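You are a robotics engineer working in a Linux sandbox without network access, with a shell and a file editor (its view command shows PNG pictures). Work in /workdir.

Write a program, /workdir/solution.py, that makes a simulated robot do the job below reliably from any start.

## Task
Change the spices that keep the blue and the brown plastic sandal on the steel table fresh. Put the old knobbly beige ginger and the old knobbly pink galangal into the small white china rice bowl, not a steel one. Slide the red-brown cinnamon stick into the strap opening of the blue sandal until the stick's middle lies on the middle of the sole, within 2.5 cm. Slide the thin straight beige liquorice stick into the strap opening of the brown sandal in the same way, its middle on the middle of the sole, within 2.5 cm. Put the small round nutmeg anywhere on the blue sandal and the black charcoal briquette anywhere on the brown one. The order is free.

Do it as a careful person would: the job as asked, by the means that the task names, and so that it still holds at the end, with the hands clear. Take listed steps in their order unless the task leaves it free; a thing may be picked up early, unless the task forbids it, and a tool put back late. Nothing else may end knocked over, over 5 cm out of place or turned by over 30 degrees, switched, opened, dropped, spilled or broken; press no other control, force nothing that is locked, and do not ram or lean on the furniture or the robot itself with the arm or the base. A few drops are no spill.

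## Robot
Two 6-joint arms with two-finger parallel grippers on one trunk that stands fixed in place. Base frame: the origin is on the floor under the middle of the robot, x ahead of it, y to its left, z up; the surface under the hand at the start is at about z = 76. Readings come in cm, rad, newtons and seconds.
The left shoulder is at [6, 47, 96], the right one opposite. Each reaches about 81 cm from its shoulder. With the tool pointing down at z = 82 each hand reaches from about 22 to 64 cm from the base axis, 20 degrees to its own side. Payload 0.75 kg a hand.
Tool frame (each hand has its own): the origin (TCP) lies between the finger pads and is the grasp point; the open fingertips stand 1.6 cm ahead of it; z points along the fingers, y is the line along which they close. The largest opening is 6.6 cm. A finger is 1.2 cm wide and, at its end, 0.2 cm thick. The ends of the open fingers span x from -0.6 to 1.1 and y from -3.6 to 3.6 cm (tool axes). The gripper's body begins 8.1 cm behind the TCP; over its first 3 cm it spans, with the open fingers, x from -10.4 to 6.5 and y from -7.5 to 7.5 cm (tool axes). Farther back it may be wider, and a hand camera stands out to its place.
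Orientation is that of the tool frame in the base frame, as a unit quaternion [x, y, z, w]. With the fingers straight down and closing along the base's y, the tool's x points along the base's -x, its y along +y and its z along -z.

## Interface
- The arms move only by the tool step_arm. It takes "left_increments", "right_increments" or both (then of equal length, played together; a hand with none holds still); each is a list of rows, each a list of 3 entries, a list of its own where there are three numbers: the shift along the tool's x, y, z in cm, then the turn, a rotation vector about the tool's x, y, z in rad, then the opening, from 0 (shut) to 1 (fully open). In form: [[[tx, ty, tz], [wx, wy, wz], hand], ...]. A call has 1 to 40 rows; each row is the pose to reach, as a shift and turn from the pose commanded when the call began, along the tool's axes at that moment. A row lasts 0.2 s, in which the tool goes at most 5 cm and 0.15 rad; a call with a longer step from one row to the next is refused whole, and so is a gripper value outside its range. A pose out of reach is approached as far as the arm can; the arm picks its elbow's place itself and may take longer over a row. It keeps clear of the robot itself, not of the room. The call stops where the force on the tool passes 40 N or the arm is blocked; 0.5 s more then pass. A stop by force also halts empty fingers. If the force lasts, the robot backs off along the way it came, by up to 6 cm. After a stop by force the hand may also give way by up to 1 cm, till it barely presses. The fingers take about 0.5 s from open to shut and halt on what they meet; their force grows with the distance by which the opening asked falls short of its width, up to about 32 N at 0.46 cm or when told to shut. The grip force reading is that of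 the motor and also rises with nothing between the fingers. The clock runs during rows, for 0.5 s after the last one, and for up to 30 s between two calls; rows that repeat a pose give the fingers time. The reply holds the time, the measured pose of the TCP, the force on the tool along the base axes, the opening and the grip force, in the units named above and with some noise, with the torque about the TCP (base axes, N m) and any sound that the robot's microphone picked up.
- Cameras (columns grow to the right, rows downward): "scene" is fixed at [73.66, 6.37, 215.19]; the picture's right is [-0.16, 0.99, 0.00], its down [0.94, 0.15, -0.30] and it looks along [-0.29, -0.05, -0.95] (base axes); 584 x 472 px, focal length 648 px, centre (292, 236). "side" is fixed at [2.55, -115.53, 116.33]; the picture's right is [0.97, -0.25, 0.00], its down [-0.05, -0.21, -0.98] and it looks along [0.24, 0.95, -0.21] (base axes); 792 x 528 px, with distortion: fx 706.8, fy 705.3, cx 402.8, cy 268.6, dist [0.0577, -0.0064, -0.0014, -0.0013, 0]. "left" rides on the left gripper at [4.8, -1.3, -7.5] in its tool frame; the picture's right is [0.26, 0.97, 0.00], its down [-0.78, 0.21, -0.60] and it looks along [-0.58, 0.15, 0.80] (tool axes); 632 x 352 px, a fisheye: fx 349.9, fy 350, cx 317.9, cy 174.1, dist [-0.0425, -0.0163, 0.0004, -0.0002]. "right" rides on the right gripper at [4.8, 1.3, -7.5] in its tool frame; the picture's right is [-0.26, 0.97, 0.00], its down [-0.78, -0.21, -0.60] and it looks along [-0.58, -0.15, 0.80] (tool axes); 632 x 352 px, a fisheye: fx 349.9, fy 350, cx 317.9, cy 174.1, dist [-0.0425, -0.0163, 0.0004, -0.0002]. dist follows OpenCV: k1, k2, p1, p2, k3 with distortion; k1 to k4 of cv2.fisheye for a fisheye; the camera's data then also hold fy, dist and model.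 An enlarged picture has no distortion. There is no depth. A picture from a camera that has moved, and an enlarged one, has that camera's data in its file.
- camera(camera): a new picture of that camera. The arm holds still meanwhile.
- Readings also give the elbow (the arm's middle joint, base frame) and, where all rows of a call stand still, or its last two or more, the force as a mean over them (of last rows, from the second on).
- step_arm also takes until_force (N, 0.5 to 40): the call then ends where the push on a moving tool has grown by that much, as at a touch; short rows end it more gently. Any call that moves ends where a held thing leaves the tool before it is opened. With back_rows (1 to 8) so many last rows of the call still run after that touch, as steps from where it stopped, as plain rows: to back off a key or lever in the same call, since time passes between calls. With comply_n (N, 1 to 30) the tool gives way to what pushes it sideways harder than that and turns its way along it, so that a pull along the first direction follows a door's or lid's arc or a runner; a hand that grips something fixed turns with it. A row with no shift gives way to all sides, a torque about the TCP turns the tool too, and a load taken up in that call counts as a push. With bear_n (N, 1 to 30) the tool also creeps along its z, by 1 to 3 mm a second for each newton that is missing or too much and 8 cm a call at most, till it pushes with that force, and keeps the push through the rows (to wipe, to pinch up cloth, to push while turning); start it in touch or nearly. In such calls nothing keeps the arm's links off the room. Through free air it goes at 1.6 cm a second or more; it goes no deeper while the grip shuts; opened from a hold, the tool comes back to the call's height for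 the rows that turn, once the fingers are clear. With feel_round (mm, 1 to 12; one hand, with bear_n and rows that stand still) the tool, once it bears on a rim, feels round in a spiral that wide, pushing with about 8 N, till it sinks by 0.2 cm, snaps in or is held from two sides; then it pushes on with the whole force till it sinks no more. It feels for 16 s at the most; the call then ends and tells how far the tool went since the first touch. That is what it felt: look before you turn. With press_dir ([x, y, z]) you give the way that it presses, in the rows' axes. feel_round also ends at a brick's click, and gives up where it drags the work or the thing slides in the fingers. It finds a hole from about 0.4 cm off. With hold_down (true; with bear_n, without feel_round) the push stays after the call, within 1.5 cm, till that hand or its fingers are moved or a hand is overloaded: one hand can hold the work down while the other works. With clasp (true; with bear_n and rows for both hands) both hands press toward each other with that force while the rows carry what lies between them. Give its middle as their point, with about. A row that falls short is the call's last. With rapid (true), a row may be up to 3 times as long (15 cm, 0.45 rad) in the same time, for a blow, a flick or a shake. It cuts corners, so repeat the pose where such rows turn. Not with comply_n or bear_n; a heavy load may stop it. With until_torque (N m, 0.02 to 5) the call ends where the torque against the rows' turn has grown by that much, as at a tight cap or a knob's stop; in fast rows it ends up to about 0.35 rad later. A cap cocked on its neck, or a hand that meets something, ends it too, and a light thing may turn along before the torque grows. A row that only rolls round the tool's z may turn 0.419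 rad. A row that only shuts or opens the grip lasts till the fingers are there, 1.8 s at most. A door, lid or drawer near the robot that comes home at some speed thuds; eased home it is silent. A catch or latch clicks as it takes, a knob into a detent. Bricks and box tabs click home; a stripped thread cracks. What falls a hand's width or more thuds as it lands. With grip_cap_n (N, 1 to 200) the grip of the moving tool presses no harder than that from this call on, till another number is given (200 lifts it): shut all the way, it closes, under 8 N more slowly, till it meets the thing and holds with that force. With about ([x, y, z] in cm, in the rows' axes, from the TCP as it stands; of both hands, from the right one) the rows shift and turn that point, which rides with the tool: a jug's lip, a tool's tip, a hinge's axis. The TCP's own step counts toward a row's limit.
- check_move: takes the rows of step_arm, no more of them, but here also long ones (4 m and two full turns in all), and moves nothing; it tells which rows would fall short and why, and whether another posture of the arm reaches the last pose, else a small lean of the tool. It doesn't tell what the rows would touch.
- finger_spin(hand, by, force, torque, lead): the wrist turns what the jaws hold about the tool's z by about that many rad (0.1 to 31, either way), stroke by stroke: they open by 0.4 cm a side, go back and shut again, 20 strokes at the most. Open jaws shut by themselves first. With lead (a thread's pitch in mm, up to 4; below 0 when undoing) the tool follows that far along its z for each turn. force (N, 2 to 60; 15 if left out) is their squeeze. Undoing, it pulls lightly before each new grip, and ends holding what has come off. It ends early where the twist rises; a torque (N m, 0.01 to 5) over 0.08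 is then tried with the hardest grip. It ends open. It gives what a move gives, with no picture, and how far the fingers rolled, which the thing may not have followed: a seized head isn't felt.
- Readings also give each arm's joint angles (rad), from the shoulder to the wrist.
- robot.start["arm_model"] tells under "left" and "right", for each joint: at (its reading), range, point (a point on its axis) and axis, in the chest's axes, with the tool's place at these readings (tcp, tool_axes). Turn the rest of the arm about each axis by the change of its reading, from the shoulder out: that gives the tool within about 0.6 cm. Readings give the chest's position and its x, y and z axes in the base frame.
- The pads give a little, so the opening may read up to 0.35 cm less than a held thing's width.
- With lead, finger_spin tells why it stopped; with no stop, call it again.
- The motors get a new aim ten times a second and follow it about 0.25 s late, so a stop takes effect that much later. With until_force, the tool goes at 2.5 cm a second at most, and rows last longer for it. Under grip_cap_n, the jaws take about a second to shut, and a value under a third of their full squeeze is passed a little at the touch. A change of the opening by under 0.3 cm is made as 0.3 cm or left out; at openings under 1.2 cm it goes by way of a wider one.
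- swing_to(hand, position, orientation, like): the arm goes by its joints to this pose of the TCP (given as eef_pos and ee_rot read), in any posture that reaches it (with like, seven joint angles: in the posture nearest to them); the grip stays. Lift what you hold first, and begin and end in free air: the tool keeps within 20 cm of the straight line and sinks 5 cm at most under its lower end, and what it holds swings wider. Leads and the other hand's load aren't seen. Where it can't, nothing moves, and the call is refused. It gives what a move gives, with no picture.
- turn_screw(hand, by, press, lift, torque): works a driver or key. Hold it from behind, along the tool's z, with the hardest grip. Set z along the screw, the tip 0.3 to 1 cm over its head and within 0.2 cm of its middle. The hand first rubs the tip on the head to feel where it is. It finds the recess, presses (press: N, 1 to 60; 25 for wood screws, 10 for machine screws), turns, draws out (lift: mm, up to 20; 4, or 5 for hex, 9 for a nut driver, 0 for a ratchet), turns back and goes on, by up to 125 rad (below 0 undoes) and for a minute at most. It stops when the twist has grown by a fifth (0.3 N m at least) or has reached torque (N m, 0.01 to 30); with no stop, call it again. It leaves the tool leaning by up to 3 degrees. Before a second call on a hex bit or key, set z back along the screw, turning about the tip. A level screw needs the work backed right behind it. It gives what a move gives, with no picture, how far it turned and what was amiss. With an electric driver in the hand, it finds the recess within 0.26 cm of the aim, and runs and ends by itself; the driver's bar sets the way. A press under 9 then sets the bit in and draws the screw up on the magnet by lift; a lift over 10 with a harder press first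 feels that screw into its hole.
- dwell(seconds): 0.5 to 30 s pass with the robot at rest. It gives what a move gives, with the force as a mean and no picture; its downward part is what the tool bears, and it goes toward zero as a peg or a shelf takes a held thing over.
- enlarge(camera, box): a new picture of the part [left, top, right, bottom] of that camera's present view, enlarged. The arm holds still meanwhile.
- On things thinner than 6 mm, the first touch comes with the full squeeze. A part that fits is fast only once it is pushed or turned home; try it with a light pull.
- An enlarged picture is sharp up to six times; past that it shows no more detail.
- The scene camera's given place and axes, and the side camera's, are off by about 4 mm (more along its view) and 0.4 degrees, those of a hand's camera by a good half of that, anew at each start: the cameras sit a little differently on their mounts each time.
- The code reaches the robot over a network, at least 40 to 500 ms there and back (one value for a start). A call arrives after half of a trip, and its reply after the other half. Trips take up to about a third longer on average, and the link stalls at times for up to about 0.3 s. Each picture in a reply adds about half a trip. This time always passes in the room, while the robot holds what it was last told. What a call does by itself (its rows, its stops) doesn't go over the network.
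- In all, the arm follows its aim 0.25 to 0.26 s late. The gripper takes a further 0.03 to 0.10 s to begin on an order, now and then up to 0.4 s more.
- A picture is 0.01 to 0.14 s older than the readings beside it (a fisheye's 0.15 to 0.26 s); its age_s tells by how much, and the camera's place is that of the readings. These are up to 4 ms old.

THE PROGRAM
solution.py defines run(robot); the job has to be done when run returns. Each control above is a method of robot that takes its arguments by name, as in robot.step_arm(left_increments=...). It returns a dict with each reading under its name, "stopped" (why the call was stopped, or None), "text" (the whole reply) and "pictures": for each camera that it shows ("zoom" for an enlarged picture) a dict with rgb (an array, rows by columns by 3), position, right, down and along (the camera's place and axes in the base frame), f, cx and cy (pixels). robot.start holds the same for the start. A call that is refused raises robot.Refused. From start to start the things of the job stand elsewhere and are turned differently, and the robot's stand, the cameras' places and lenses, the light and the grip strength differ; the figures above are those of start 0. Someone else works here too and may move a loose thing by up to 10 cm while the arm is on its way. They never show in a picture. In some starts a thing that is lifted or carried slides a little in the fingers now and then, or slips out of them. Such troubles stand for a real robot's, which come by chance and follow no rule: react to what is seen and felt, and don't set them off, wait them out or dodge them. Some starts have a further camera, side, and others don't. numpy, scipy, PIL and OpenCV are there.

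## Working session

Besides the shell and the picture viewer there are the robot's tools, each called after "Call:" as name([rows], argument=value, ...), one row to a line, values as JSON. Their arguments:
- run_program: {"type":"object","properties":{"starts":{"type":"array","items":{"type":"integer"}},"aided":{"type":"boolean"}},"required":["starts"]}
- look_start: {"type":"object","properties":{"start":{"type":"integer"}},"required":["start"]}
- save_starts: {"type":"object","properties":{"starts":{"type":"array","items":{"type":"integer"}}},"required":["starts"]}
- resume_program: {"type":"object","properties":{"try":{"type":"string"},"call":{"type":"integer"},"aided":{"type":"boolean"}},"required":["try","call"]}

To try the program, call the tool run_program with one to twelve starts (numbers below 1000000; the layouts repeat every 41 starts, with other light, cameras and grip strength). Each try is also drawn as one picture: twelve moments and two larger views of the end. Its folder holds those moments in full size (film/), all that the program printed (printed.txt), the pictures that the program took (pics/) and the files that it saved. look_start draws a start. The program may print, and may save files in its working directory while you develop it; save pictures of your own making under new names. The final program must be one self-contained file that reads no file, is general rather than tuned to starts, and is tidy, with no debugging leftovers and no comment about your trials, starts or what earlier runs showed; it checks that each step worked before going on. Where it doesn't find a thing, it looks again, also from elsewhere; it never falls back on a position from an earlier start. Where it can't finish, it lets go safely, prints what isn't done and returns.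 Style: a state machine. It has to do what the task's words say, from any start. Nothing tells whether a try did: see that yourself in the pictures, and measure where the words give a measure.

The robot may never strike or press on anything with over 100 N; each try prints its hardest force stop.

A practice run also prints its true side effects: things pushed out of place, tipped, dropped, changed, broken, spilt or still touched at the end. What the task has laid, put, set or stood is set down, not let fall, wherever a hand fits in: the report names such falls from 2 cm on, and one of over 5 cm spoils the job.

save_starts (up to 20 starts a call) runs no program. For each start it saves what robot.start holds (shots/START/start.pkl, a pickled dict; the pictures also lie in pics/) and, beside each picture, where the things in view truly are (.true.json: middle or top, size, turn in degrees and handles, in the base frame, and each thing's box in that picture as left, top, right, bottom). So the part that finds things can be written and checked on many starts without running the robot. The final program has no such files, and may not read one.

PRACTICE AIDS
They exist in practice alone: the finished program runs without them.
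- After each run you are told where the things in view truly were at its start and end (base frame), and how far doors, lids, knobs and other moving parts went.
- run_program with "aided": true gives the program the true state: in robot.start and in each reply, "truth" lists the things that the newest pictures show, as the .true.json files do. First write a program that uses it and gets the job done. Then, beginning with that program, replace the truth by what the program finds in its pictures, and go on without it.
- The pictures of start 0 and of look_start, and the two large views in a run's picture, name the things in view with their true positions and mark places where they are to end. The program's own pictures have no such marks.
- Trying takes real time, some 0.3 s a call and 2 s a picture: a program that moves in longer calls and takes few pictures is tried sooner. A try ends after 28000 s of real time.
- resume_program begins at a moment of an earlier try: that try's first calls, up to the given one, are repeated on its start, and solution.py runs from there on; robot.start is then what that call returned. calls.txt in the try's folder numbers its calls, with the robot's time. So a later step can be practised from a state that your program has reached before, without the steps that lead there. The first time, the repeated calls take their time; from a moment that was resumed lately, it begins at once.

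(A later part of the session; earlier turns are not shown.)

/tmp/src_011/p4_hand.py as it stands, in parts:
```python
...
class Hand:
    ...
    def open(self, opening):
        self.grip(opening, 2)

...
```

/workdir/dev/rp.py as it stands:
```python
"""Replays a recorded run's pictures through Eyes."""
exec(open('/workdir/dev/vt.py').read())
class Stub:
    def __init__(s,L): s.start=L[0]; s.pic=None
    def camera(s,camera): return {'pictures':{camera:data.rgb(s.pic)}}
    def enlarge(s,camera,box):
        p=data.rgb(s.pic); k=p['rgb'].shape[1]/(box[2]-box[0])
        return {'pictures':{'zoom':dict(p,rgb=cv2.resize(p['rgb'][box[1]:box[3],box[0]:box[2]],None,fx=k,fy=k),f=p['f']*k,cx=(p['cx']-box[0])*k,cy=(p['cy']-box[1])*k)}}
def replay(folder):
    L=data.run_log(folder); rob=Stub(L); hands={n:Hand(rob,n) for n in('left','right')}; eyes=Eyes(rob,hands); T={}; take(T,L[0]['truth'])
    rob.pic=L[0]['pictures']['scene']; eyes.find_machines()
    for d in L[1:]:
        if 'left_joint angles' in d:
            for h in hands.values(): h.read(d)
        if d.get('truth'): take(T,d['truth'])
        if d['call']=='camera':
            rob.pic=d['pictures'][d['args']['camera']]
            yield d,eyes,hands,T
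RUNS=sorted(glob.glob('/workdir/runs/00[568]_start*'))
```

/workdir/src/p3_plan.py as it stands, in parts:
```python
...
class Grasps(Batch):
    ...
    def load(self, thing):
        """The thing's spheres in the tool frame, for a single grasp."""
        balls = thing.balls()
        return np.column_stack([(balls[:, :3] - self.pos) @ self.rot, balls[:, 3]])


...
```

```bash
cd /workdir; python dev/sm.py runs/013_start7 runs/013_start8 runs/013_start10 runs/013_start18 | cut -c1-260; cat dev/sm.py; cat dev/lg.py; cat runs/013_start19/states.txt | sed -n 28,45p; cat runs/013_start19/printed.txt
```

```text
013_start7 scals | 18 gal:l5.2 aigckps | 40 gin:l6.5 aigckps | 66 liq:r1.2 aigckps | 93 cin:r0.5 aigckps | 122 nut:r0.0 aigckps | 148 cha:l1.2 aigckps | 175 cha:FINISHED 
    moved: 
    sticks [[0.2, 0.3], [0.2, -0.2]] belief [[0.3, 0.1], [0.3, -0.2]] on sole [-3.6, -3.3] bowl [0.4, 0.9]
013_start8 scals | 18 gal:r2.8 aigckps | 44 gin:r1.0 aigckps | 66 liq:r0.2 aigckps | 97 cin:r0.5 aigckps | 124 nut:r0.2 aigckps | 148 cha:l0.7 aigckps | 178 cha:FINISHED 
    moved: 
    sticks [[0.7, -0.3], [0.1, -0.3]] belief [[0.8, -0.1], [0.5, -0.2]] on sole [-3.5, -3.6] bowl [0.4, 1.7]
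013_start10 scals | 18 gal:l4.1 aigckps | 45 gin:r4.3* aigckps | 74 gin:l0.2 aigckps | 101 liq:l3.3 aigckps | 130 cin:r0.6 aigckps | 157 nut:r0.2 aigckps | 185 cha:l0.2 aigckps | 214 cha:FINISHED 
    moved:  [178 PLACE nut blu 0.5]
    sticks [[-0.1, -0.2], [0.0, 0.2]] belief [[-0.4, -0.0], [0.4, 0.2]] on sole [-3.7, -3.4] bowl [0.4, 1.3]
013_start18 scals | 21 gal:l6.3 aigckps | 50 gin:r6.3* aigckps | 76 gin:l2.1 aigckps | 99 liq:r1.1 aigckps | 126 cin:r1.7 aigckps | 156 nut:r0.0 aigckps | 185 cha:l1.2 aigckps | 220 cha:FINISHED 
    moved: 
    sticks [[-0.0, 0.2], [-0.0, -0.1]] belief [[0.0, -0.1], [0.3, -0.0]] on sole [-3.7, -3.4] bowl [0.2, 1.9]
"""Short account of recorded runs: sm.py folder..."""
exec(open('/workdir/dev/vt.py').read())
AB={'START':'','SURVEY':'s','CALIBRATE':'cal','SEARCH':'SEARCH','CHOOSE':'','APPROACH':'a','AIM':'i','GRASP':'g','CARRY':'c','CHECK_GOAL':'k','RELOCATE':'RELOC','PLACE':'p','CONFIRM':'','PUT_BACK':'BACK','LET_GO':'LETGO','WITHDRAW':'','NUDGE':'n'}
for f in sys.argv[1:]:
    L=pickle.load(open(f+'/log.pkl','rb')); out=''
    for l in open(f+'/states.txt'):
        w=l.split()
        if '->' not in l or not w[0].isdigit(): continue
        a,b=w[3].split('->')
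        if a=='CHOOSE': out+=' | %s %s%s%s '%(w[0],w[4][:3],(':'+w[5]+w[-3]) if b=='APPROACH' else ':'+b,'*' if w[-1]=='True' else '')
        out+=AB.get(a,a)+('!' if b=='None' else '')
    print(f.split('/')[-1],out)
    if not L[0].get('truth'): continue
    T={}; take(T,L[0]['truth']); P=dict(T); o=''
    for d in L[1:]:
        if d.get('truth'):
            take(T,d['truth'])
            for n,t in T.items():
                m=norm(t.xy-P[n].xy)
                if n!=d.get('name') and m>.5 or n in SANDALS+('bowl',) and m>.5: o+=' [%d %s %s %s %.1f]'%(d['index'],d['state'][:5],(d['name'] or '')[:3],n[:3],m)
                if m>.5: P[n]=t
    K={n:Thing(**t) for n,t in L[-1]['things'].items()}
    print('    moved:',o); print('    sticks',[T[GOAL[n]].to_local(T[n].xy).round(1).tolist() for n in STICKS],'belief',[K[GOAL[n]].to_local(K[n].xy).round(1).tolist() for n in STICKS if n in K and GOAL[n] in K],'on sole',[round(float(sole_gap(T[GOAL[n]],*T[n].xy)),1) for n in('nutmeg','charcoal')],'bowl',[round(float(norm(T[n].xy-T['bowl'].xy)),1) for n in ROOTS])
import sys,pickle,numpy as np
np.set_printoptions(precision=2,suppress=True,linewidth=200)
L=pickle.load(open(sys.argv[1]+'/log.pkl','rb'))
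for d in L[int(sys.argv[2]):int(sys.argv[3])+1]:
    if d['call']=='step_arm':
        k=[k for k in d['args'] if k.endswith('increments')][0]; h=k.split('_')[0]; rows=d['args'][k]
        print(d['index'],d['state'],h[0],len(rows),'last',np.round(rows[-1][0],1),'pos',np.array(d[h+'_eef_pos']),'F',np.round(d[h+'_ft_force'],0),'w',d[h+'_gripper_width'],d[h+'_gripper_force'],'q',np.round(d[h+'_joint angles'],2)[[0,1,3,4,5,6]],(d['stopped'] or '')[:60])
    else: print(d['index'],d['state'],d['call'],d['args'])
69 t157 cpu0.0 GRASP->CARRY ginger l [33.9  1.4 83.6] w2.24
70 t163 cpu0.1 CARRY->CHECK_GOAL ginger l [34.  22.6 88.5] w2.24
72 t163 cpu0.7 CHECK_GOAL->PLACE ginger l [34.1 22.4 88.6] w2.24
77 t174 cpu0.0 PLACE->CONFIRM ginger l [33.9 22.7 88.4] w4.44
78 t174 cpu0.1 CONFIRM->WITHDRAW ginger l [33.9 22.7 88.4] w4.44
80 t182 cpu0.1 WITHDRAW->SURVEY ginger l [ 23.9  43.1 103. ] w4.44
81 t182 cpu0.3 SURVEY->CHOOSE ginger l [ 23.9  43.1 103. ] w4.44
81 t182 cpu0.0 CHOOSE->APPROACH liquorice r [ 24.1 -42.9 103.2] w4.40 cost 0.7 stop False
83 t193 cpu0.1 APPROACH->AIM liquorice r [37.7 -9.6 83.1] w4.00
85 t193 cpu0.5 AIM->GRASP liquorice r [37.8 -9.7 82.8] w4.00
91 t207 cpu0.0 GRASP->CARRY liquorice r [37.4 -9.5 83.3] w1.08
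94 t222 cpu0.1 CARRY->CHECK_GOAL liquorice r [44.8  4.3 84.3] w1.08
96 t222 cpu0.3 CHECK_GOAL->PLACE liquorice r [44.6  4.3 84.5] w1.08
99 t229 cpu0.0 PLACE->None liquorice r [49.2  4.3 80.3] w0.00
100 t230 cpu0.0 LET_GO->WITHDRAW liquorice r [49.2  4.3 80.3] w3.00
102 t237 cpu0.1 WITHDRAW->SURVEY liquorice r [ 24.1 -43.  103.7] w3.00
103 t237 cpu2.0 SURVEY->CHOOSE liquorice r [ 24.1 -43.  103.7] w3.00
103 t237 cpu0.0 CHOOSE->APPROACH cinnamon r [ 24.1 -43.  103.7] w3.00 cost 0.1 stop False
place interrupted: stopped in row 2 (right hand): the held thing left the tool; the commanded pose is now the measured one
all six things are in place
```

```bash
cd /workdir; python dev/lg.py runs/013_start19 88 104 | cut -c1-250
```

```text
88 GRASP r 3 last [ 0.  -0.1 -0.5] pos [ 35.09 -10.51  77.96] F [-3. -4.  2.] w 4.0 0.0 q [ 0.77  0.91  1.15  0.31  1.49 -2.48] 
89 GRASP r 3 last [-0.4 -0.2 -1.1] pos [ 35.24 -10.38  78.12] F [11. 11. -4.] w 4.0 0.1 q [ 0.77  0.91  1.14  0.31  1.49 -2.48] 
90 GRASP r 4 last [0. 0. 0.] pos [ 35.18 -10.31  78.23] F [1. 1. 1.] w 1.08 10.7 q [ 0.77  0.91  1.14  0.32  1.49 -2.48] 
91 GRASP r 10 last [-0.2  0.3 -5. ] pos [ 37.28 -10.41  83.2 ] F [-15. -13.  -2.] w 1.08 10.7 q [ 0.74  0.88  1.01  0.3   1.65 -2.45] 
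92 CARRY r 29 last [ 1.9 -2.7 -5.7] pos [41.93 -7.51 88.3 ] F [-2. -4.  4.] w 1.08 9.7 q [ 0.86  0.7   1.1  -0.09  1.33 -0.68] 
93 CARRY r 29 last [-11.3  -2.7   3.5] pos [44.67  3.49 84.01] F [-10. -17.   4.] w 1.08 10.7 q [ 1.03  0.88  1.02 -0.51  0.87  1.33] 
94 CARRY r 7 last [-2.   1.2 -2.8] pos [44.81  3.81 84.67] F [ 7. 13. -6.] w 1.08 10.4 q [ 1.03  0.87  1.01 -0.5   0.87  1.31] 
95 CHECK_GOAL camera {'camera': 'right'}
96 CHECK_GOAL camera {'camera': 'scene'}
97 PLACE r 16 last [ 0.6 -2.2  8. ] pos [49.02  3.67 80.29] F [-18. -28.   3.] w 1.08 10.2 q [ 0.98  1.06  0.8  -0.49  0.88  1.27] 
98 PLACE r 2 last [ 0.1 -0.   0.2] pos [49.18  3.73 80.26] F [-18. -27.   5.] w 1.08 10.0 q [ 0.98  1.07  0.78 -0.48  0.9   1.26] 
99 PLACE r 3 last [ 0.6 -0.1  0.4] pos [49.35  3.82 80.44] F [-4. -4.  0.] w 0.0 26.0 q [ 0.97  1.07  0.77 -0.49  0.9   1.26] stopped in row 2 (right hand): the held thing left the tool;
100 LET_GO r 2 last [0. 0. 0.] pos [49.38  3.81 80.49] F [1. 1. 1.] w 3.0 0.0 q [ 0.98  1.07  0.77 -0.49  0.9   1.26] 
101 WITHDRAW r 28 last [  4.9 -43.3 -39.7] pos [ 23.75 -43.96 103.57] F [11.  3.  6.] w 3.0 0.1 q [ 0.2  -0.61  2.2  -0.03  1.54  1.24] 
102 WITHDRAW swing_to {'hand': 'right', 'position': [23.91594019339235, -43.91813111637563, 104.03074809757668], 'like': [0.21138887744325954, -0.6092435400037148, 0.0, 2.180459298942865, -0.03706506397306736, 1.5474165727396398, 1.2430445892784348],
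103 SURVEY camera {'camera': 'scene'}
104 APPROACH r 23 last [ 4.7 12.   3.8] pos [ 31.43 -34.15  99.83] F [-11.  -6.  -4.] w 4.2 0.1 q [ 0.46 -0.17  1.96  0.01  1.42 -0.86] 
```

Call:
run_program(starts=[16,20,21,22,23,24], aided=true)

```text
start 16: the program ran to its end; ended at 564 s after 237 calls; force stops 0; side effects: none; picture: runs/014_start16/film.png
truly, at the start (base frame, cm): ginger piece middle [69.9, -17.4, 78.8], turned -12.0 degrees; green-flowered rice bowl middle [42.5, 27.9, 78.8], turned 173.0 degrees; galangal piece middle [53.9, -0.2, 78.9], turned -1.0 degrees; cinnamon piece middle [37.7, -35.6, 76.5], turned -180.0 degrees; plastic sandal middle [62.9, -15.8, 79.0], turned 168.0 degrees; liquorice piece middle [37.9, -8.1, 76.5], turned 180.0 degrees; plastic sandal middle [46.7, -0.4, 79.0], turned 179.0 degrees; nutmeg middle [35.1, -32.0, 76.9], turned 39.0 degrees; charcoal briquette middle [40.8, 11.8, 80.5], turned 9.0 degrees; sugar cane press wheel middle [66.4, 15.0, 103.4], turned to 0.0 degrees (shut 0.0, open 360.0); glass mug middle [56.6, 28.0, 82.2], turned -180.0 degrees; ice shaver spiked plate middle [63.4, -44.0, 106.5], turned to 0.0 degrees (shut 0.0, open 360.0); sugar cane press lower roller middle [66.4, 28.0, 96.8], turned to -0.0 degrees (shut 0.0, open 360.0); sugar cane press upper roller middle [66.4, 28.0, 105.5], turned to 0.0 degrees (shut 0.0, open 360.0); ice shaver clamp middle [63.4, -44.0, 119.4], slid to 0.0 (shut 0.0, open 8.5); green-flowered soup bowl middle [61.9, -44.0, 81.1], turned 90.0 degrees
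truly, at the end (base frame, cm): ginger piece middle [43.5, 26.4, 79.6], turned -126.0 degrees; green-flowered rice bowl middle [42.0, 27.2, 78.8], turned -176.0 degrees; galangal piece middle [41.7, 26.1, 78.0], turned -167.0 degrees; cinnamon piece middle [62.9, -16.3, 78.3], turned 166.0 degrees; plastic sandal middle [62.3, -16.3, 79.0], turned 170.0 degrees; liquorice piece middle [46.9, 0.0, 78.3], turned -4.0 degrees; plastic sandal middle [46.4, -0.4, 79.0], turned 179.0 degrees; nutmeg middle [52.6, -14.1, 78.7], turned -158.0 degrees; charcoal briquette middle [54.7, -0.9, 82.3], turned -28.0 degrees; ice shaver spiked plate middle [63.4, -44.0, 106.5], turned to 0.0 degrees (shut 0.0, open 360.0); ice shaver clamp middle [63.4, -44.0, 119.4], slid to 0.0 (shut 0.0, open 8.5); glass mug middle [56.6, 28.0, 82.2], turned -180.0 degrees; green-flowered soup bowl middle [61.9, -44.0, 81.1], turned 90.0 degrees
truly, parts that move: sugar cane press wheel turns from 0 (shut) to 360 (open) degrees: 0 at the start, 0 to 0 on the way, 0 at the end; ice shaver spiked plate turns from 0 (shut) to 360 (open) degrees: 0 at the start, 0 to 0 on the way, 0 at the end; sugar cane press lower roller turns from 0 (shut) to 360 (open) degrees: -0 at the start, -0 to -0 on the way, -0 at the end; sugar cane press upper roller turns from 0 (shut) to 360 (open) degrees: 0 at the start, 0 to 0 on the way, 0 at the end; ice shaver clamp slides from 0 (shut) to 85 (open) mm: 0 at the start, 0 to 0 on the way, 0 at the end; ice shaver wheel turns from 0 (shut) to 360 (open) degrees: 0 at the start, 0 to 0 on the way, 0 at the end
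all six things are in place

start 20: the program ran to its end; ended at 612 s after 273 calls; force stops 10, the hardest at 40 N; side effects: none; picture: runs/014_start20/film.png
truly, at the start (base frame, cm): ginger piece middle [51.7, -20.0, 78.8], turned -171.0 degrees; green-flowered rice bowl middle [44.1, 14.3, 78.8], turned 152.0 degrees; galangal piece middle [52.5, -2.1, 78.9], turned 173.0 degrees; cinnamon piece middle [46.6, -38.8, 76.5], turned -180.0 degrees; plastic sandal middle [58.8, -18.9, 79.0], turned 9.0 degrees; liquorice piece middle [38.0, -10.0, 76.5], turned 180.0 degrees; plastic sandal middle [59.7, -2.6, 79.0], turned -7.0 degrees; nutmeg middle [36.0, -19.5, 76.9], turned 32.0 degrees; charcoal briquette middle [62.9, 8.8, 80.5], turned 58.0 degrees; sugar cane press wheel middle [66.4, 15.0, 103.4], turned to 0.0 degrees (shut 0.0, open 360.0); ice shaver spiked plate middle [63.4, -44.0, 106.5], turned to 0.0 degrees (shut 0.0, open 360.0); ice shaver clamp middle [63.4, -44.0, 119.4], slid to 0.0 (shut 0.0, open 8.5); glass mug middle [56.6, 28.0, 82.2], turned -180.0 degrees; sugar cane press lower roller middle [66.4, 28.0, 96.8], turned to -0.0 degrees (shut 0.0, open 360.0); sugar cane press upper roller middle [66.4, 28.0, 105.5], turned to 0.0 degrees (shut 0.0, open 360.0); ice shaver wheel middle [63.4, -57.4, 116.0], turned to 0.0 degrees (shut 0.0, open 360.0)
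truly, at the end (base frame, cm): ginger piece middle [44.2, 14.4, 79.8], turned -115.0 degrees; green-flowered rice bowl middle [44.1, 14.3, 78.8], turned 152.0 degrees; galangal piece middle [44.5, 14.1, 77.6], turned -100.0 degrees; cinnamon piece middle [59.5, -19.2, 78.3], turned -174.0 degrees; plastic sandal middle [58.9, -18.8, 79.0], turned 9.0 degrees; liquorice piece middle [59.2, -1.1, 78.3], turned -14.0 degrees; plastic sandal middle [58.5, -1.4, 79.0], turned -14.0 degrees; nutmeg middle [51.1, -20.4, 78.7], turned 25.0 degrees; charcoal briquette middle [50.3, 0.5, 82.3], turned 48.0 degrees; ice shaver spiked plate middle [63.4, -44.0, 106.5], turned to 0.0 degrees (shut 0.0, open 360.0); ice shaver clamp middle [63.4, -44.0, 119.4], slid to 0.0 (shut 0.0, open 8.5); glass mug middle [56.6, 28.0, 82.2], turned -180.0 degrees; green-flowered soup bowl middle [61.9, -44.0, 81.1], turned 90.0 degrees; ice shaver wheel middle [63.4, -57.4, 116.0], turned to 0.0 degrees (shut 0.0, open 360.0)
truly, parts that move: sugar cane press wheel turns from 0 (shut) to 360 (open) degrees: 0 at the start, 0 to 0 on the way, 0 at the end; ice shaver spiked plate turns from 0 (shut) to 360 (open) degrees: 0 at the start, 0 to 0 on the way, 0 at the end; ice shaver clamp slides from 0 (shut) to 85 (open) mm: 0 at the start, 0 to 0 on the way, 0 at the end; sugar cane press lower roller turns from 0 (shut) to 360 (open) degrees: -0 at the start, -0 to -0 on the way, -0 at the end; sugar cane press upper roller turns from 0 (shut) to 360 (open) degrees: 0 at the start, 0 to 0 on the way, 0 at the end; ice shaver wheel turns from 0 (shut) to 360 (open) degrees: 0 at the start, 0 to 0 on the way, 0 at the end
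grasp interrupted: the hand does not get to its aim
not done: galangal

start 21: the program ran to its end; ended at 398 s after 188 calls; force stops 0; side effects: none; picture: runs/014_start21/film.png
truly, at the start (base frame, cm): ginger piece middle [48.5, -30.8, 78.8], turned -173.0 degrees; green-flowered rice bowl middle [34.7, 12.2, 78.8], turned -61.0 degrees; galangal piece middle [54.4, -5.0, 78.9], turned -3.0 degrees; cinnamon piece middle [36.5, -33.3, 76.5], turned -180.0 degrees; plastic sandal middle [55.6, -29.9, 79.0], turned 7.0 degrees; liquorice piece middle [32.8, -23.7, 76.5], turned 180.0 degrees; plastic sandal middle [47.2, -4.9, 79.0], turned 177.0 degrees; nutmeg middle [39.2, -20.2, 76.9], turned -56.0 degrees; charcoal briquette middle [48.8, 10.0, 80.5], turned 71.0 degrees; sugar cane press wheel middle [61.4, 10.0, 103.4], turned to 0.0 degrees (shut 0.0, open 360.0); glass mug middle [51.6, 23.0, 82.2], turned -180.0 degrees; sugar cane press lower roller middle [61.4, 23.0, 96.8], turned to -0.0 degrees (shut 0.0, open 360.0); sugar cane press upper roller middle [61.4, 23.0, 105.5], turned to 0.0 degrees (shut 0.0, open 360.0); ice shaver spiked plate middle [58.4, -49.0, 106.5], turned to 0.0 degrees (shut 0.0, open 360.0); ice shaver clamp middle [58.4, -49.0, 119.4], slid to 0.0 (shut 0.0, open 8.5); green-flowered soup bowl middle [56.9, -49.0, 81.1], turned 90.0 degrees
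truly, at the end (base frame, cm): ginger piece middle [34.7, 13.0, 79.8], turned 41.0 degrees; green-flowered rice bowl middle [34.7, 12.2, 78.8], turned -61.0 degrees; galangal piece middle [34.6, 12.1, 77.7], turned 50.0 degrees; cinnamon piece middle [55.9, -30.0, 78.3], turned 6.0 degrees; plastic sandal middle [55.6, -30.1, 79.0], turned 7.0 degrees; liquorice piece middle [47.5, -4.6, 78.3], turned 176.0 degrees; plastic sandal middle [47.1, -5.1, 79.0], turned 177.0 degrees; nutmeg middle [47.9, -31.3, 78.7], turned -54.0 degrees; charcoal briquette middle [55.0, -6.8, 82.3], turned 70.0 degrees; ice shaver spiked plate middle [58.4, -49.0, 106.5], turned to 0.0 degrees (shut 0.0, open 360.0); ice shaver clamp middle [58.4, -49.0, 119.4], slid to 0.0 (shut 0.0, open 8.5); green-flowered soup bowl middle [56.9, -49.0, 81.1], turned 90.0 degrees; glass mug middle [51.6, 23.0, 82.2], turned -180.0 degrees; ice shaver wheel middle [58.4, -62.4, 116.0], turned to 0.0 degrees (shut 0.0, open 360.0); sugar cane press upper roller middle [61.4, 23.0, 105.5], turned to 0.0 degrees (shut 0.0, open 360.0); sugar cane press lower roller middle [61.4, 23.0, 96.8], turned to -0.0 degrees (shut 0.0, open 360.0)
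truly, parts that move: sugar cane press wheel turns from 0 (shut) to 360 (open) degrees: 0 at the start, 0 to 0 on the way, 0 at the end; sugar cane press lower roller turns from 0 (shut) to 360 (open) degrees: -0 at the start, -0 to -0 on the way, -0 at the end; sugar cane press upper roller turns from 0 (shut) to 360 (open) degrees: 0 at the start, 0 to 0 on the way, 0 at the end; ice shaver spiked plate turns from 0 (shut) to 360 (open) degrees: 0 at the start, 0 to 0 on the way, 0 at the end; ice shaver clamp slides from 0 (shut) to 85 (open) mm: 0 at the start, 0 to 0 on the way, 0 at the end; ice shaver wheel turns from 0 (shut) to 360 (open) degrees: 0 at the start, 0 to 0 on the way, 0 at the end
not done: galangal

start 22: the program ran to its end; ended at 378 s after 171 calls; force stops 0; side effects: none; picture: runs/014_start22/film.png
truly, at the start (base frame, cm): ginger piece middle [44.0, -3.0, 78.8], turned 180.0 degrees; green-flowered rice bowl middle [33.7, 39.2, 78.8], turned 43.0 degrees; galangal piece middle [44.0, 13.7, 78.9], turned 180.0 degrees; cinnamon piece middle [42.4, -27.1, 76.5], turned -180.0 degrees; plastic sandal middle [51.3, -3.0, 79.0], turned 0.0 degrees; liquorice piece middle [34.9, 4.2, 76.5], turned 180.0 degrees; plastic sandal middle [51.3, 14.0, 79.0], turned 0.0 degrees; nutmeg middle [32.0, -1.5, 76.9], turned -143.0 degrees; charcoal briquette middle [58.7, 28.9, 80.5], turned -48.0 degrees; sugar cane press wheel middle [61.4, 30.0, 103.4], turned to 0.0 degrees (shut 0.0, open 360.0); ice shaver spiked plate middle [58.4, -29.0, 106.5], turned to 0.0 degrees (shut 0.0, open 360.0); sugar cane press upper roller middle [61.4, 43.0, 105.5], turned to 0.0 degrees (shut 0.0, open 360.0); sugar cane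 press lower roller middle [61.4, 43.0, 96.8], turned to -0.0 degrees (shut 0.0, open 360.0); glass mug middle [51.6, 43.0, 82.2], turned -180.0 degrees; green-flowered soup bowl middle [56.9, -29.0, 81.1], turned 90.0 degrees; ice shaver clamp middle [58.4, -29.0, 119.4], slid to 0.0 (shut 0.0, open 8.5)
truly, at the end (base frame, cm): ginger piece middle [33.3, 39.5, 79.9], turned -94.0 degrees; green-flowered rice bowl middle [33.7, 39.2, 78.8], turned 43.0 degrees; galangal piece middle [33.9, 39.1, 77.8], turned -163.0 degrees; cinnamon piece middle [51.5, -3.1, 78.3], turned 179.0 degrees; plastic sandal middle [51.2, -3.2, 79.0], turned 1.0 degrees; liquorice piece middle [50.8, 13.8, 78.3], turned -5.0 degrees; plastic sandal middle [51.3, 14.0, 79.0], turned 0.0 degrees; nutmeg middle [43.1, -3.0, 78.7], turned -134.0 degrees; charcoal briquette middle [42.8, 13.5, 82.3], turned -70.0 degrees; glass mug middle [51.6, 43.0, 82.2], turned -180.0 degrees; ice shaver wheel middle [58.4, -42.4, 116.0], turned to 0.0 degrees (shut 0.0, open 360.0); ice shaver spiked plate middle [58.4, -29.0, 106.5], turned to 0.0 degrees (shut 0.0, open 360.0); sugar cane press upper roller middle [61.4, 43.0, 105.5], turned to 0.0 degrees (shut 0.0, open 360.0); coconut half middle [49.4, -57.0, 78.5], turned 90.0 degrees; sugar cane press lower roller middle [61.4, 43.0, 96.8], turned to -0.0 degrees (shut 0.0, open 360.0); sugar cane press wheel middle [61.4, 30.0, 103.4], turned to 0.0 degrees (shut 0.0, open 360.0)
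truly, parts that move: sugar cane press wheel turns from 0 (shut) to 360 (open) degrees: 0 at the start, 0 to 0 on the way, 0 at the end; ice shaver spiked plate turns from 0 (shut) to 360 (open) degrees: 0 at the start, 0 to 0 on the way, 0 at the end; sugar cane press upper roller turns from 0 (shut) to 360 (open) degrees: 0 at the start, 0 to 0 on the way, 0 at the end; sugar cane press lower roller turns from 0 (shut) to 360 (open) degrees: -0 at the start, -0 to -0 on the way, -0 at the end; ice shaver clamp slides from 0 (shut) to 85 (open) mm: 0 at the start, 0 to 0 on the way, 0 at the end; ice shaver wheel turns from 0 (shut) to 360 (open) degrees: 0 at the start, 0 to 0 on the way, 0 at the end
all six things are in place

start 23: the program ran to its end; ended at 450 s after 193 calls; force stops 0; side effects: none; picture: runs/014_start23/film.png
truly, at the start (base frame, cm): ginger piece middle [44.0, -18.0, 78.8], turned -180.0 degrees; green-flowered rice bowl middle [30.6, 14.5, 78.8], turned 86.0 degrees; galangal piece middle [43.7, -0.6, 78.9], turned 178.0 degrees; cinnamon piece middle [40.2, -43.3, 76.5], turned -180.0 degrees; plastic sandal middle [51.3, -18.0, 79.0], turned 0.0 degrees; liquorice piece middle [32.4, -1.0, 76.5], turned -180.0 degrees; plastic sandal middle [50.9, -0.5, 79.0], turned -2.0 degrees; nutmeg middle [30.6, -24.6, 76.9], turned -140.0 degrees; charcoal briquette middle [51.7, 9.6, 80.5], turned -119.0 degrees; sugar cane press wheel middle [61.4, 15.1, 103.4], turned to 0.0 degrees (shut 0.0, open 360.0); glass mug middle [51.6, 28.0, 82.2], turned -180.0 degrees; sugar cane press lower roller middle [61.4, 28.0, 96.8], turned to -0.0 degrees (shut 0.0, open 360.0); sugar cane press upper roller middle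 [61.4, 28.0, 105.5], turned to 0.0 degrees (shut 0.0, open 360.0); ice shaver spiked plate middle [58.4, -44.0, 106.5], turned to 0.0 degrees (shut 0.0, open 360.0); ice shaver clamp middle [58.4, -44.0, 119.4], slid to 0.0 (shut 0.0, open 8.5)
truly, at the end (base frame, cm): ginger piece middle [32.1, 14.7, 78.9], turned 108.0 degrees; green-flowered rice bowl middle [30.6, 14.5, 78.8], turned 86.0 degrees; galangal piece middle [29.9, 14.1, 77.7], turned 133.0 degrees; cinnamon piece middle [51.5, -17.6, 78.3], turned -178.0 degrees; plastic sandal middle [51.3, -18.0, 79.0], turned 0.0 degrees; liquorice piece middle [50.5, -0.2, 78.3], turned -7.0 degrees; plastic sandal middle [50.9, -0.6, 79.0], turned -2.0 degrees; nutmeg middle [43.3, -17.7, 78.7], turned -145.0 degrees; charcoal briquette middle [43.6, 0.3, 82.3], turned -179.0 degrees; ice shaver spiked plate middle [58.4, -44.0, 106.5], turned to 0.0 degrees (shut 0.0, open 360.0); ice shaver clamp middle [58.4, -44.0, 119.4], slid to 0.0 (shut 0.0, open 8.5); glass mug middle [51.6, 28.0, 82.2], turned -180.0 degrees; sugar cane press upper roller middle [61.4, 28.0, 105.5], turned to 0.0 degrees (shut 0.0, open 360.0); ice shaver wheel middle [58.4, -57.4, 116.0], turned to 0.0 degrees (shut 0.0, open 360.0); green-flowered soup bowl middle [56.9, -44.0, 81.1], turned 90.0 degrees; sugar cane press lower roller middle [61.4, 28.0, 96.8], turned to -0.0 degrees (shut 0.0, open 360.0)
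truly, parts that move: sugar cane press wheel turns from 0 (shut) to 360 (open) degrees: 0 at the start, 0 to 0 on the way, 0 at the end; sugar cane press lower roller turns from 0 (shut) to 360 (open) degrees: -0 at the start, -0 to -0 on the way, -0 at the end; sugar cane press upper roller turns from 0 (shut) to 360 (open) degrees: 0 at the start, 0 to 0 on the way, 0 at the end; ice shaver spiked plate turns from 0 (shut) to 360 (open) degrees: 0 at the start, 0 to 0 on the way, 0 at the end; ice shaver clamp slides from 0 (shut) to 85 (open) mm: 0 at the start, 0 to 0 on the way, 0 at the end; ice shaver wheel turns from 0 (shut) to 360 (open) degrees: 0 at the start, 0 to 0 on the way, 0 at the end
all six things are in place

start 24: the program ran to its end; ended at 493 s after 185 calls; force stops 0; side effects: none; picture: runs/014_start24/film.png
truly, at the start (base frame, cm): ginger piece middle [59.4, -4.3, 78.8], turned 5.0 degrees; green-flowered rice bowl middle [32.6, 17.5, 78.8], turned -85.0 degrees; galangal piece middle [46.0, 15.7, 78.9], turned -178.0 degrees; cinnamon piece middle [36.0, -25.7, 76.5], turned -180.0 degrees; plastic sandal middle [52.2, -4.9, 79.0], turned -175.0 degrees; liquorice piece middle [32.4, 6.7, 76.5], turned 180.0 degrees; plastic sandal middle [53.3, 16.3, 79.0], turned 2.0 degrees; nutmeg middle [33.0, -9.3, 76.9], turned 143.0 degrees; charcoal briquette middle [52.4, 28.1, 80.5], turned -128.0 degrees; ice shaver spiked plate middle [58.4, -29.0, 106.5], turned to 0.0 degrees (shut 0.0, open 360.0); sugar cane press wheel middle [61.4, 30.0, 103.4], turned to 0.0 degrees (shut 0.0, open 360.0); ice shaver clamp middle [58.4, -29.0, 119.4], slid to 0.0 (shut 0.0, open 8.5); green-flowered soup bowl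 middle [56.9, -29.0, 81.1], turned 90.0 degrees; sugar cane press upper roller middle [61.4, 43.0, 105.5], turned to 0.0 degrees (shut 0.0, open 360.0); sugar cane press lower roller middle [61.4, 43.0, 96.8], turned to -0.0 degrees (shut 0.0, open 360.0); glass mug middle [51.6, 43.0, 82.2], turned -180.0 degrees
truly, at the end (base frame, cm): ginger piece middle [30.8, 17.5, 79.1], turned 97.0 degrees; green-flowered rice bowl middle [32.5, 17.4, 78.8], turned -83.0 degrees; galangal piece middle [32.6, 17.7, 77.7], turned 103.0 degrees; cinnamon piece middle [52.2, -4.5, 78.3], turned 5.0 degrees; plastic sandal middle [52.2, -5.1, 79.0], turned -175.0 degrees; liquorice piece middle [53.7, 16.3, 78.3], turned 10.0 degrees; plastic sandal middle [53.7, 16.0, 79.0], turned 3.0 degrees; nutmeg middle [60.4, -4.6, 78.7], turned 40.0 degrees; charcoal briquette middle [44.0, 16.5, 82.3], turned -172.0 degrees; glass mug middle [51.6, 43.0, 82.2], turned -180.0 degrees; ice shaver wheel middle [58.4, -42.4, 116.0], turned to 0.0 degrees (shut 0.0, open 360.0); sugar cane press upper roller middle [61.4, 43.0, 105.5], turned to 0.0 degrees (shut 0.0, open 360.0); sugar cane press lower roller middle [61.4, 43.0, 96.8], turned to -0.0 degrees (shut 0.0, open 360.0); ice shaver spiked plate middle [58.4, -29.0, 106.5], turned to 0.0 degrees (shut 0.0, open 360.0); coconut half middle [49.4, -57.0, 78.5], turned 90.0 degrees; sugar cane press wheel middle [61.4, 30.0, 103.4], turned to 0.0 degrees (shut 0.0, open 360.0)
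truly, parts that move: ice shaver spiked plate turns from 0 (shut) to 360 (open) degrees: 0 at the start, 0 to 0 on the way, 0 at the end; sugar cane press wheel turns from 0 (shut) to 360 (open) degrees: 0 at the start, 0 to 0 on the way, 0 at the end; ice shaver clamp slides from 0 (shut) to 85 (open) mm: 0 at the start, 0 to 0 on the way, 0 at the end; sugar cane press upper roller turns from 0 (shut) to 360 (open) degrees: 0 at the start, 0 to 0 on the way, 0 at the end; sugar cane press lower roller turns from 0 (shut) to 360 (open) degrees: -0 at the start, -0 to -0 on the way, -0 at the end; ice shaver wheel turns from 0 (shut) to 360 (open) degrees: 0 at the start, 0 to 0 on the way, 0 at the end
all six things are in place
```

```bash
cd /workdir; python dev/sm.py runs/014_* | cut -c1-330
```

```text
014_start16 scals | 18 gal:r12.4* aigckps | 42 gal:l6.6 aigckps | 69 gin:r13.0* aigckps | 97 gin:l4.8 aigckps | 123 liq:r3.8 aigckps | 150 cin:r4.2 aigckps | 183 nut:r1.6 aigckps | 212 cha:l0.7 aigckps | 237 cha:FINISHED 
    moved:  [63 PLACE gal bow 0.9] [206 PLACE nut blu 0.8]
    sticks [[-0.5, -0.4], [-0.6, -0.1]] belief [[-0.3, -0.5], [-0.3, -0.2]] on sole [-2.8, -3.4] bowl [1.1, 1.7]
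014_start20 scals | 20 gal:l3.8 aigckps | 43 gin:r4.2 aigckps | 68 liq:r1.4 aigckps | 97 cin:r0.2 aigckps | 122 nut:r0.0 aigckps | 150 cha:l4.9 aigckps | 175 gal:l8.5 ais | 182 gal:l9.8 aigs | 197 gal:l10.8 ais | 204 gal:r11.2* aigs | 221 gal:l5.3 aig!LETGOs | 241 gal:l5.8 aigs | 258 gal:l7.7 aigs | 273 gal:FINISHED 
    moved:  [214 GRASP gal liq 0.8] [214 GRASP gal cha 0.9] [214 GRASP gal bro 0.5] [215 GRASP gal liq 1.6] [215 GRASP gal cha 2.1] [215 GRASP gal bro 1.7] [266 GRASP gal liq 0.7] [266 GRASP gal cha 1.1] [266 GRASP gal bro 0.7]
    sticks [[0.6, 0.5], [0.5, -0.5]] belief [[0.5, 0.5], [0.6, -0.5]] on sole [-3.5, -3.6] bowl [0.4, 0.1]
014_start21 scals | 20 gal:r6.0 aigckps | 46 gin:r1.8 aigckps | 74 liq:r1.8 aigckps | 106 cin:r0.2 aigckps | 136 nut:r0.0 aigckps | 164 cha:r4.2 aigckps | 188 gal:CHOOSE  | 188 gal:FINISHED 
    moved: 
    sticks [[-0.4, -0.5], [0.3, 0.1]] belief [[-0.5, -0.5], [0.3, 0.3]] on sole [-3.6, -2.5] bowl [0.1, 0.8]
014_start22 scals | 18 gal:l3.0 aigckps | 41 gin:l1.7 aigckps | 64 liq:l0.1 aigckps | 92 cin:r0.4 aigckps | 116 nut:r0.0 aigckps | 142 cha:l7.2 ais | 148 cha:l9.7 aigckps | 171 cha:FINISHED 
    moved: 
    sticks [[-0.5, -0.2], [0.3, 0.1]] belief [[-0.8, -0.1], [0.5, 0.2]] on sole [-3.5, -3.3] bowl [0.2, 0.5]
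014_start23 scals | 19 gal:l1.9 aigckps | 39 gin:r1.8 aigckRELOCckps | 66 liq:r0.5 aigckps | 93 cin:r0.8 aigckps | 118 nut:r0.0 aigckps | 141 cha:l1.4 ais | 149 cha:l1.5 aigs | 164 cha:r1.6 aigckps | 193 cha:FINISHED 
    moved: 
    sticks [[-0.4, 0.4], [0.2, 0.4]] belief [[-0.6, 0.4], [0.4, 0.4]] on sole [-3.5, -3.2] bowl [0.8, 1.5]
014_start24 scals | 20 gal:l1.8 aigckps | 49 gin:r5.2 aigckps | 75 liq:l0.6 aigckps | 100 cin:r2.4 aigckps | 131 nut:r1.3 aigckps | 160 cha:l1.5 aigckps | 185 cha:FINISHED 
    moved:  [69 PLACE gin gal 0.6] [90 PLACE liq bro 0.6]
    sticks [[0.0, 0.3], [-0.1, -0.6]] belief [[-0.1, 0.4], [-0.2, -0.7]] on sole [-3.6, -2.7] bowl [0.3, 1.7]
```

```bash
cd /workdir; python - <<'E'
import pickle,numpy as np
for f,ids in (('runs/014_start20',(66,68,69,150,151,174,175,176,183)),('runs/014_start21',(73,74,75,164,165,187,188))):
    L=pickle.load(open(f+'/log.pkl','rb'))
    for i in ids:
        if i<len(L):
            d=L[i]; t=d['things'].get('galangal'); g=d['things'].get('ginger')
            print(f[-7:],i,d['state'],d['call'],t and {k:(round(float(v),1) if not isinstance(v,(str,bool)) else v) for k,v in t.items()}, g and (round(g['x'],1),round(g['y'],1),g['sure']))
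E
cat dev/rv.py; cat dev/vt.py
```

```text
start20 66 WITHDRAW swing_to {'name': 'galangal', 'x': 44.5, 'y': 13.8, 'yaw': 1.4, 'floor': 77.3, 'fallen': False, 'sure': True} (np.float64(46.1), np.float64(16.7), True)
start20 68 SURVEY enlarge {'name': 'galangal', 'x': 44.5, 'y': 13.8, 'yaw': 1.4, 'floor': 77.3, 'fallen': False, 'sure': True} (np.float64(46.1), np.float64(16.7), True)
start20 69 APPROACH step_arm {'name': 'galangal', 'x': 44.5, 'y': 13.8, 'yaw': 1.4, 'floor': 77.3, 'fallen': False, 'sure': True} (np.float64(46.1), np.float64(16.7), True)
start20 150 SURVEY enlarge {'name': 'galangal', 'x': 44.5, 'y': 13.8, 'yaw': 1.4, 'floor': 77.3, 'fallen': False, 'sure': True} (np.float64(46.1), np.float64(16.7), True)
start20 151 APPROACH step_arm {'name': 'galangal', 'x': 44.5, 'y': 13.7, 'yaw': 1.4, 'floor': 77.3, 'fallen': False, 'sure': True} (np.float64(46.0), np.float64(16.6), True)
start20 174 SURVEY camera {'name': 'galangal', 'x': 44.5, 'y': 13.7, 'yaw': 1.4, 'floor': 77.3, 'fallen': False, 'sure': True} (np.float64(46.0), np.float64(16.6), True)
start20 175 SURVEY enlarge {'name': 'galangal', 'x': 44.5, 'y': 13.7, 'yaw': 1.4, 'floor': 77.3, 'fallen': False, 'sure': True} (np.float64(46.0), np.float64(16.6), True)
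start20 176 APPROACH step_arm {'name': 'galangal', 'x': 48.4, 'y': -1.0, 'yaw': 1.4, 'floor': 77.8, 'fallen': False, 'sure': True} (np.float64(46.1), np.float64(16.7), True)
start20 183 APPROACH step_arm {'name': 'galangal', 'x': 48.4, 'y': -1.0, 'yaw': 1.4, 'floor': 77.8, 'fallen': False, 'sure': True} (np.float64(46.0), np.float64(16.5), True)
start21 73 SURVEY enlarge {'name': 'galangal', 'x': 34.8, 'y': 11.7, 'yaw': 0.8, 'floor': 77.3, 'fallen': False, 'sure': True} (np.float64(34.4), np.float64(12.7), True)
start21 74 SURVEY enlarge {'name': 'galangal', 'x': 34.8, 'y': 11.7, 'yaw': 0.8, 'floor': 77.3, 'fallen': False, 'sure': True} (np.float64(34.4), np.float64(12.7), True)
start21 75 APPROACH step_arm {'name': 'galangal', 'x': 34.9, 'y': 11.6, 'yaw': 0.8, 'floor': 77.3, 'fallen': False, 'sure': True} (np.float64(34.8), np.float64(12.5), True)
start21 164 SURVEY enlarge {'name': 'galangal', 'x': 34.8, 'y': 11.6, 'yaw': 0.8, 'floor': 77.3, 'fallen': False, 'sure': True} (np.float64(34.8), np.float64(12.5), True)
start21 165 APPROACH step_arm {'name': 'galangal', 'x': 34.9, 'y': 11.6, 'yaw': 0.8, 'floor': 77.3, 'fallen': False, 'sure': True} (np.float64(34.8), np.float64(12.5), True)
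start21 187 SURVEY camera {'name': 'galangal', 'x': 34.9, 'y': 11.6, 'yaw': 0.8, 'floor': 77.3, 'fallen': False, 'sure': True} (np.float64(34.8), np.float64(12.5), True)
start21 188 SURVEY enlarge {'name': 'galangal', 'x': 34.9, 'y': 11.6, 'yaw': 0.8, 'floor': 77.3, 'fallen': False, 'sure': True} (np.float64(34.8), np.float64(12.5), True)
"""Re-views a logged picture with the logged belief: rv.py folder:index[:name] ..."""
exec(open('/workdir/dev/rp.py').read())
def state_at(f,idx):
    L=data.run_log(f); rob=Stub(L); hands={n:Hand(rob,n) for n in('left','right')}; eyes=Eyes.__new__(Eyes)
    rob.start=dict(L[0],pictures={c:data.rgb(p) for c,p in L[0]['pictures'].items()}); eyes.__init__(rob,hands)
    rob.pic=[d for d in L if d['call']=='camera'][1]['pictures']['scene']; eyes.find_machines(); T={}
    for d in L[:idx+1]:
        if 'left_joint angles' in d:
            for h in hands.values(): h.read(d)
        if d.get('truth'): take(T,d['truth'])
    nx=L[min(idx+1,len(L)-1)]
    for n,h in hands.items(): h.correct(nx['offsets'][n][:6],nx['offsets'][n][6:]); h.load=d.get('loads',{}).get(n)
    K={n:Thing(**t) for n,t in d['things'].items()}; c=d['args']['camera']; rob.pic=d['pictures'][c]
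    return d,eyes,hands,K,T,(eyes.scene() if c=='scene' else eyes.from_hand(hands[c]))
if __name__=='__main__':
  ims=[]
  for a in sys.argv[1:]:
    f,idx,*n=a.split(':'); d,eyes,hands,K,T,v=state_at('/workdir/runs/'+f,int(idx)); n=n[0] if n else d['name']
    n=[m for m in Eyes.ORDER if m.startswith(n)][0]
    if d['state'] in('CHECK_GOAL','RELOCATE'): K.pop(d['name'])
    m=near(v,K[n],K.values(),2.0); e=Evidence(v,K[n],K.values())
    img=draw(v,[m.thing],draw(v,K.values(),col=(0,0,255))); cv2.putText(img,a+' q%.2f s%.2f'%(m.quality,m.seen),(5,20),0,.7,(0,0,255),2)
    E=e.image; ch=np.hypot(E[...,1],E[...,2]) if n=='bowl' else E[...,1]
    ims+=[img,np.uint8(np.clip(np.dstack([E[...,0]*100,ch*255,ch*255*(1-(E[...,3] if n=='bowl' else 0))]),0,255))]
    print(a,d['state'],{k[:3]:'%.1f/%.1f'%(x.quality,x.seen) for k in K for x in [near(v,K[k],K.values(),1.5,.2)] if x.seen>.2})
  tile(ims,4,'/workdir/view/a.png',.45)
"""Vision test helpers."""
import sys,time,pickle,glob,os
sys.path.insert(0,'/workdir/dev')
exec(''.join(open(f).read() for f in sorted(glob.glob(os.environ.get('SRC','/workdir/src')+'/p[1-6]*.py'))))
import geo, data
np.set_printoptions(precision=2,suppress=True,linewidth=200)
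NAMES={'ginger piece':'ginger','galangal piece':'galangal','cinnamon piece':'cinnamon','liquorice piece':'liquorice','nutmeg':'nutmeg','charcoal briquette':'charcoal','green-flowered rice bowl':'bowl'}
def take(T,lst):
    sand=[];hub=None
    for t in lst:
        x,y,_=t['centre']
        if t['name'] in NAMES: n=NAMES[t['name']]; T[n]=Thing(n,x,y,np.radians(t['yaw']),t['foot_top_z'][0],n=='charcoal' and t['tilt']>45)
        if t['name']=='plastic sandal': sand.append(t)
        if t['name']=='sugar cane press wheel': hub=np.array([t['pivot'][0],t['pivot'][1]-1.2])
    first=not all(s in T for s in SANDALS)
    key=[(n,T[r if first else n].xy) for n,r in zip(SANDALS,('ginger','galangal'))]
    for t in sand:
        n=min(key,key=lambda k:norm(k[1]-t['centre'][:2]))[0]; T[n]=Thing(n,*t['centre'][:2],np.radians(t['yaw']))
    return hub
def shot(i):
    L={}
    for c in('scene','side','left','right'):
        for t in geo.truth(i,c): L[(t['name'],tuple(t['centre']))]=t
    T={}; hub=take(T,L.values()); return geo.load(i),T,hub
def draw(view,things,img=None,col=(0,255,0),k=1):
    img=cv2.resize(np.uint8(view.rgb[:,:,::-1]*255),None,fx=k,fy=k,interpolation=cv2.INTER_CUBIC) if img is None else img
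    for t in things:
        p,_=view.outline(hull_of(t),80); uv=(view.pixels(view.local(p))+.5)*k-.5
        cv2.polylines(img,[np.int32(np.clip(uv,-3e3,3e3)*16)],True,col,1,cv2.LINE_AA,4)
        if t.name in SANDALS:
            cv2.circle(img,tuple(int(v) for v in np.clip(view.pixels(view.local(np.append(t.to_world(11),SOLE)))*k,-3e3,3e3)),3,col,-1)
    return img
def tile(ims,cols,out,sc=1):
    ims=[cv2.resize(i,None,fx=sc,fy=sc,interpolation=cv2.INTER_AREA) if sc!=1 else i for i in ims]
    h=max(i.shape[0] for i in ims); w=max(i.shape[1] for i in ims); M=np.zeros(((len(ims)+cols-1)//cols*h,cols*w,3),np.uint8)
    for k,i in enumerate(ims): M[k//cols*h:k//cols*h+i.shape[0],k%cols*w:k%cols*w+i.shape[1]]=i if i.ndim==3 else i[...,None]
    cv2.imwrite(out,M)
```

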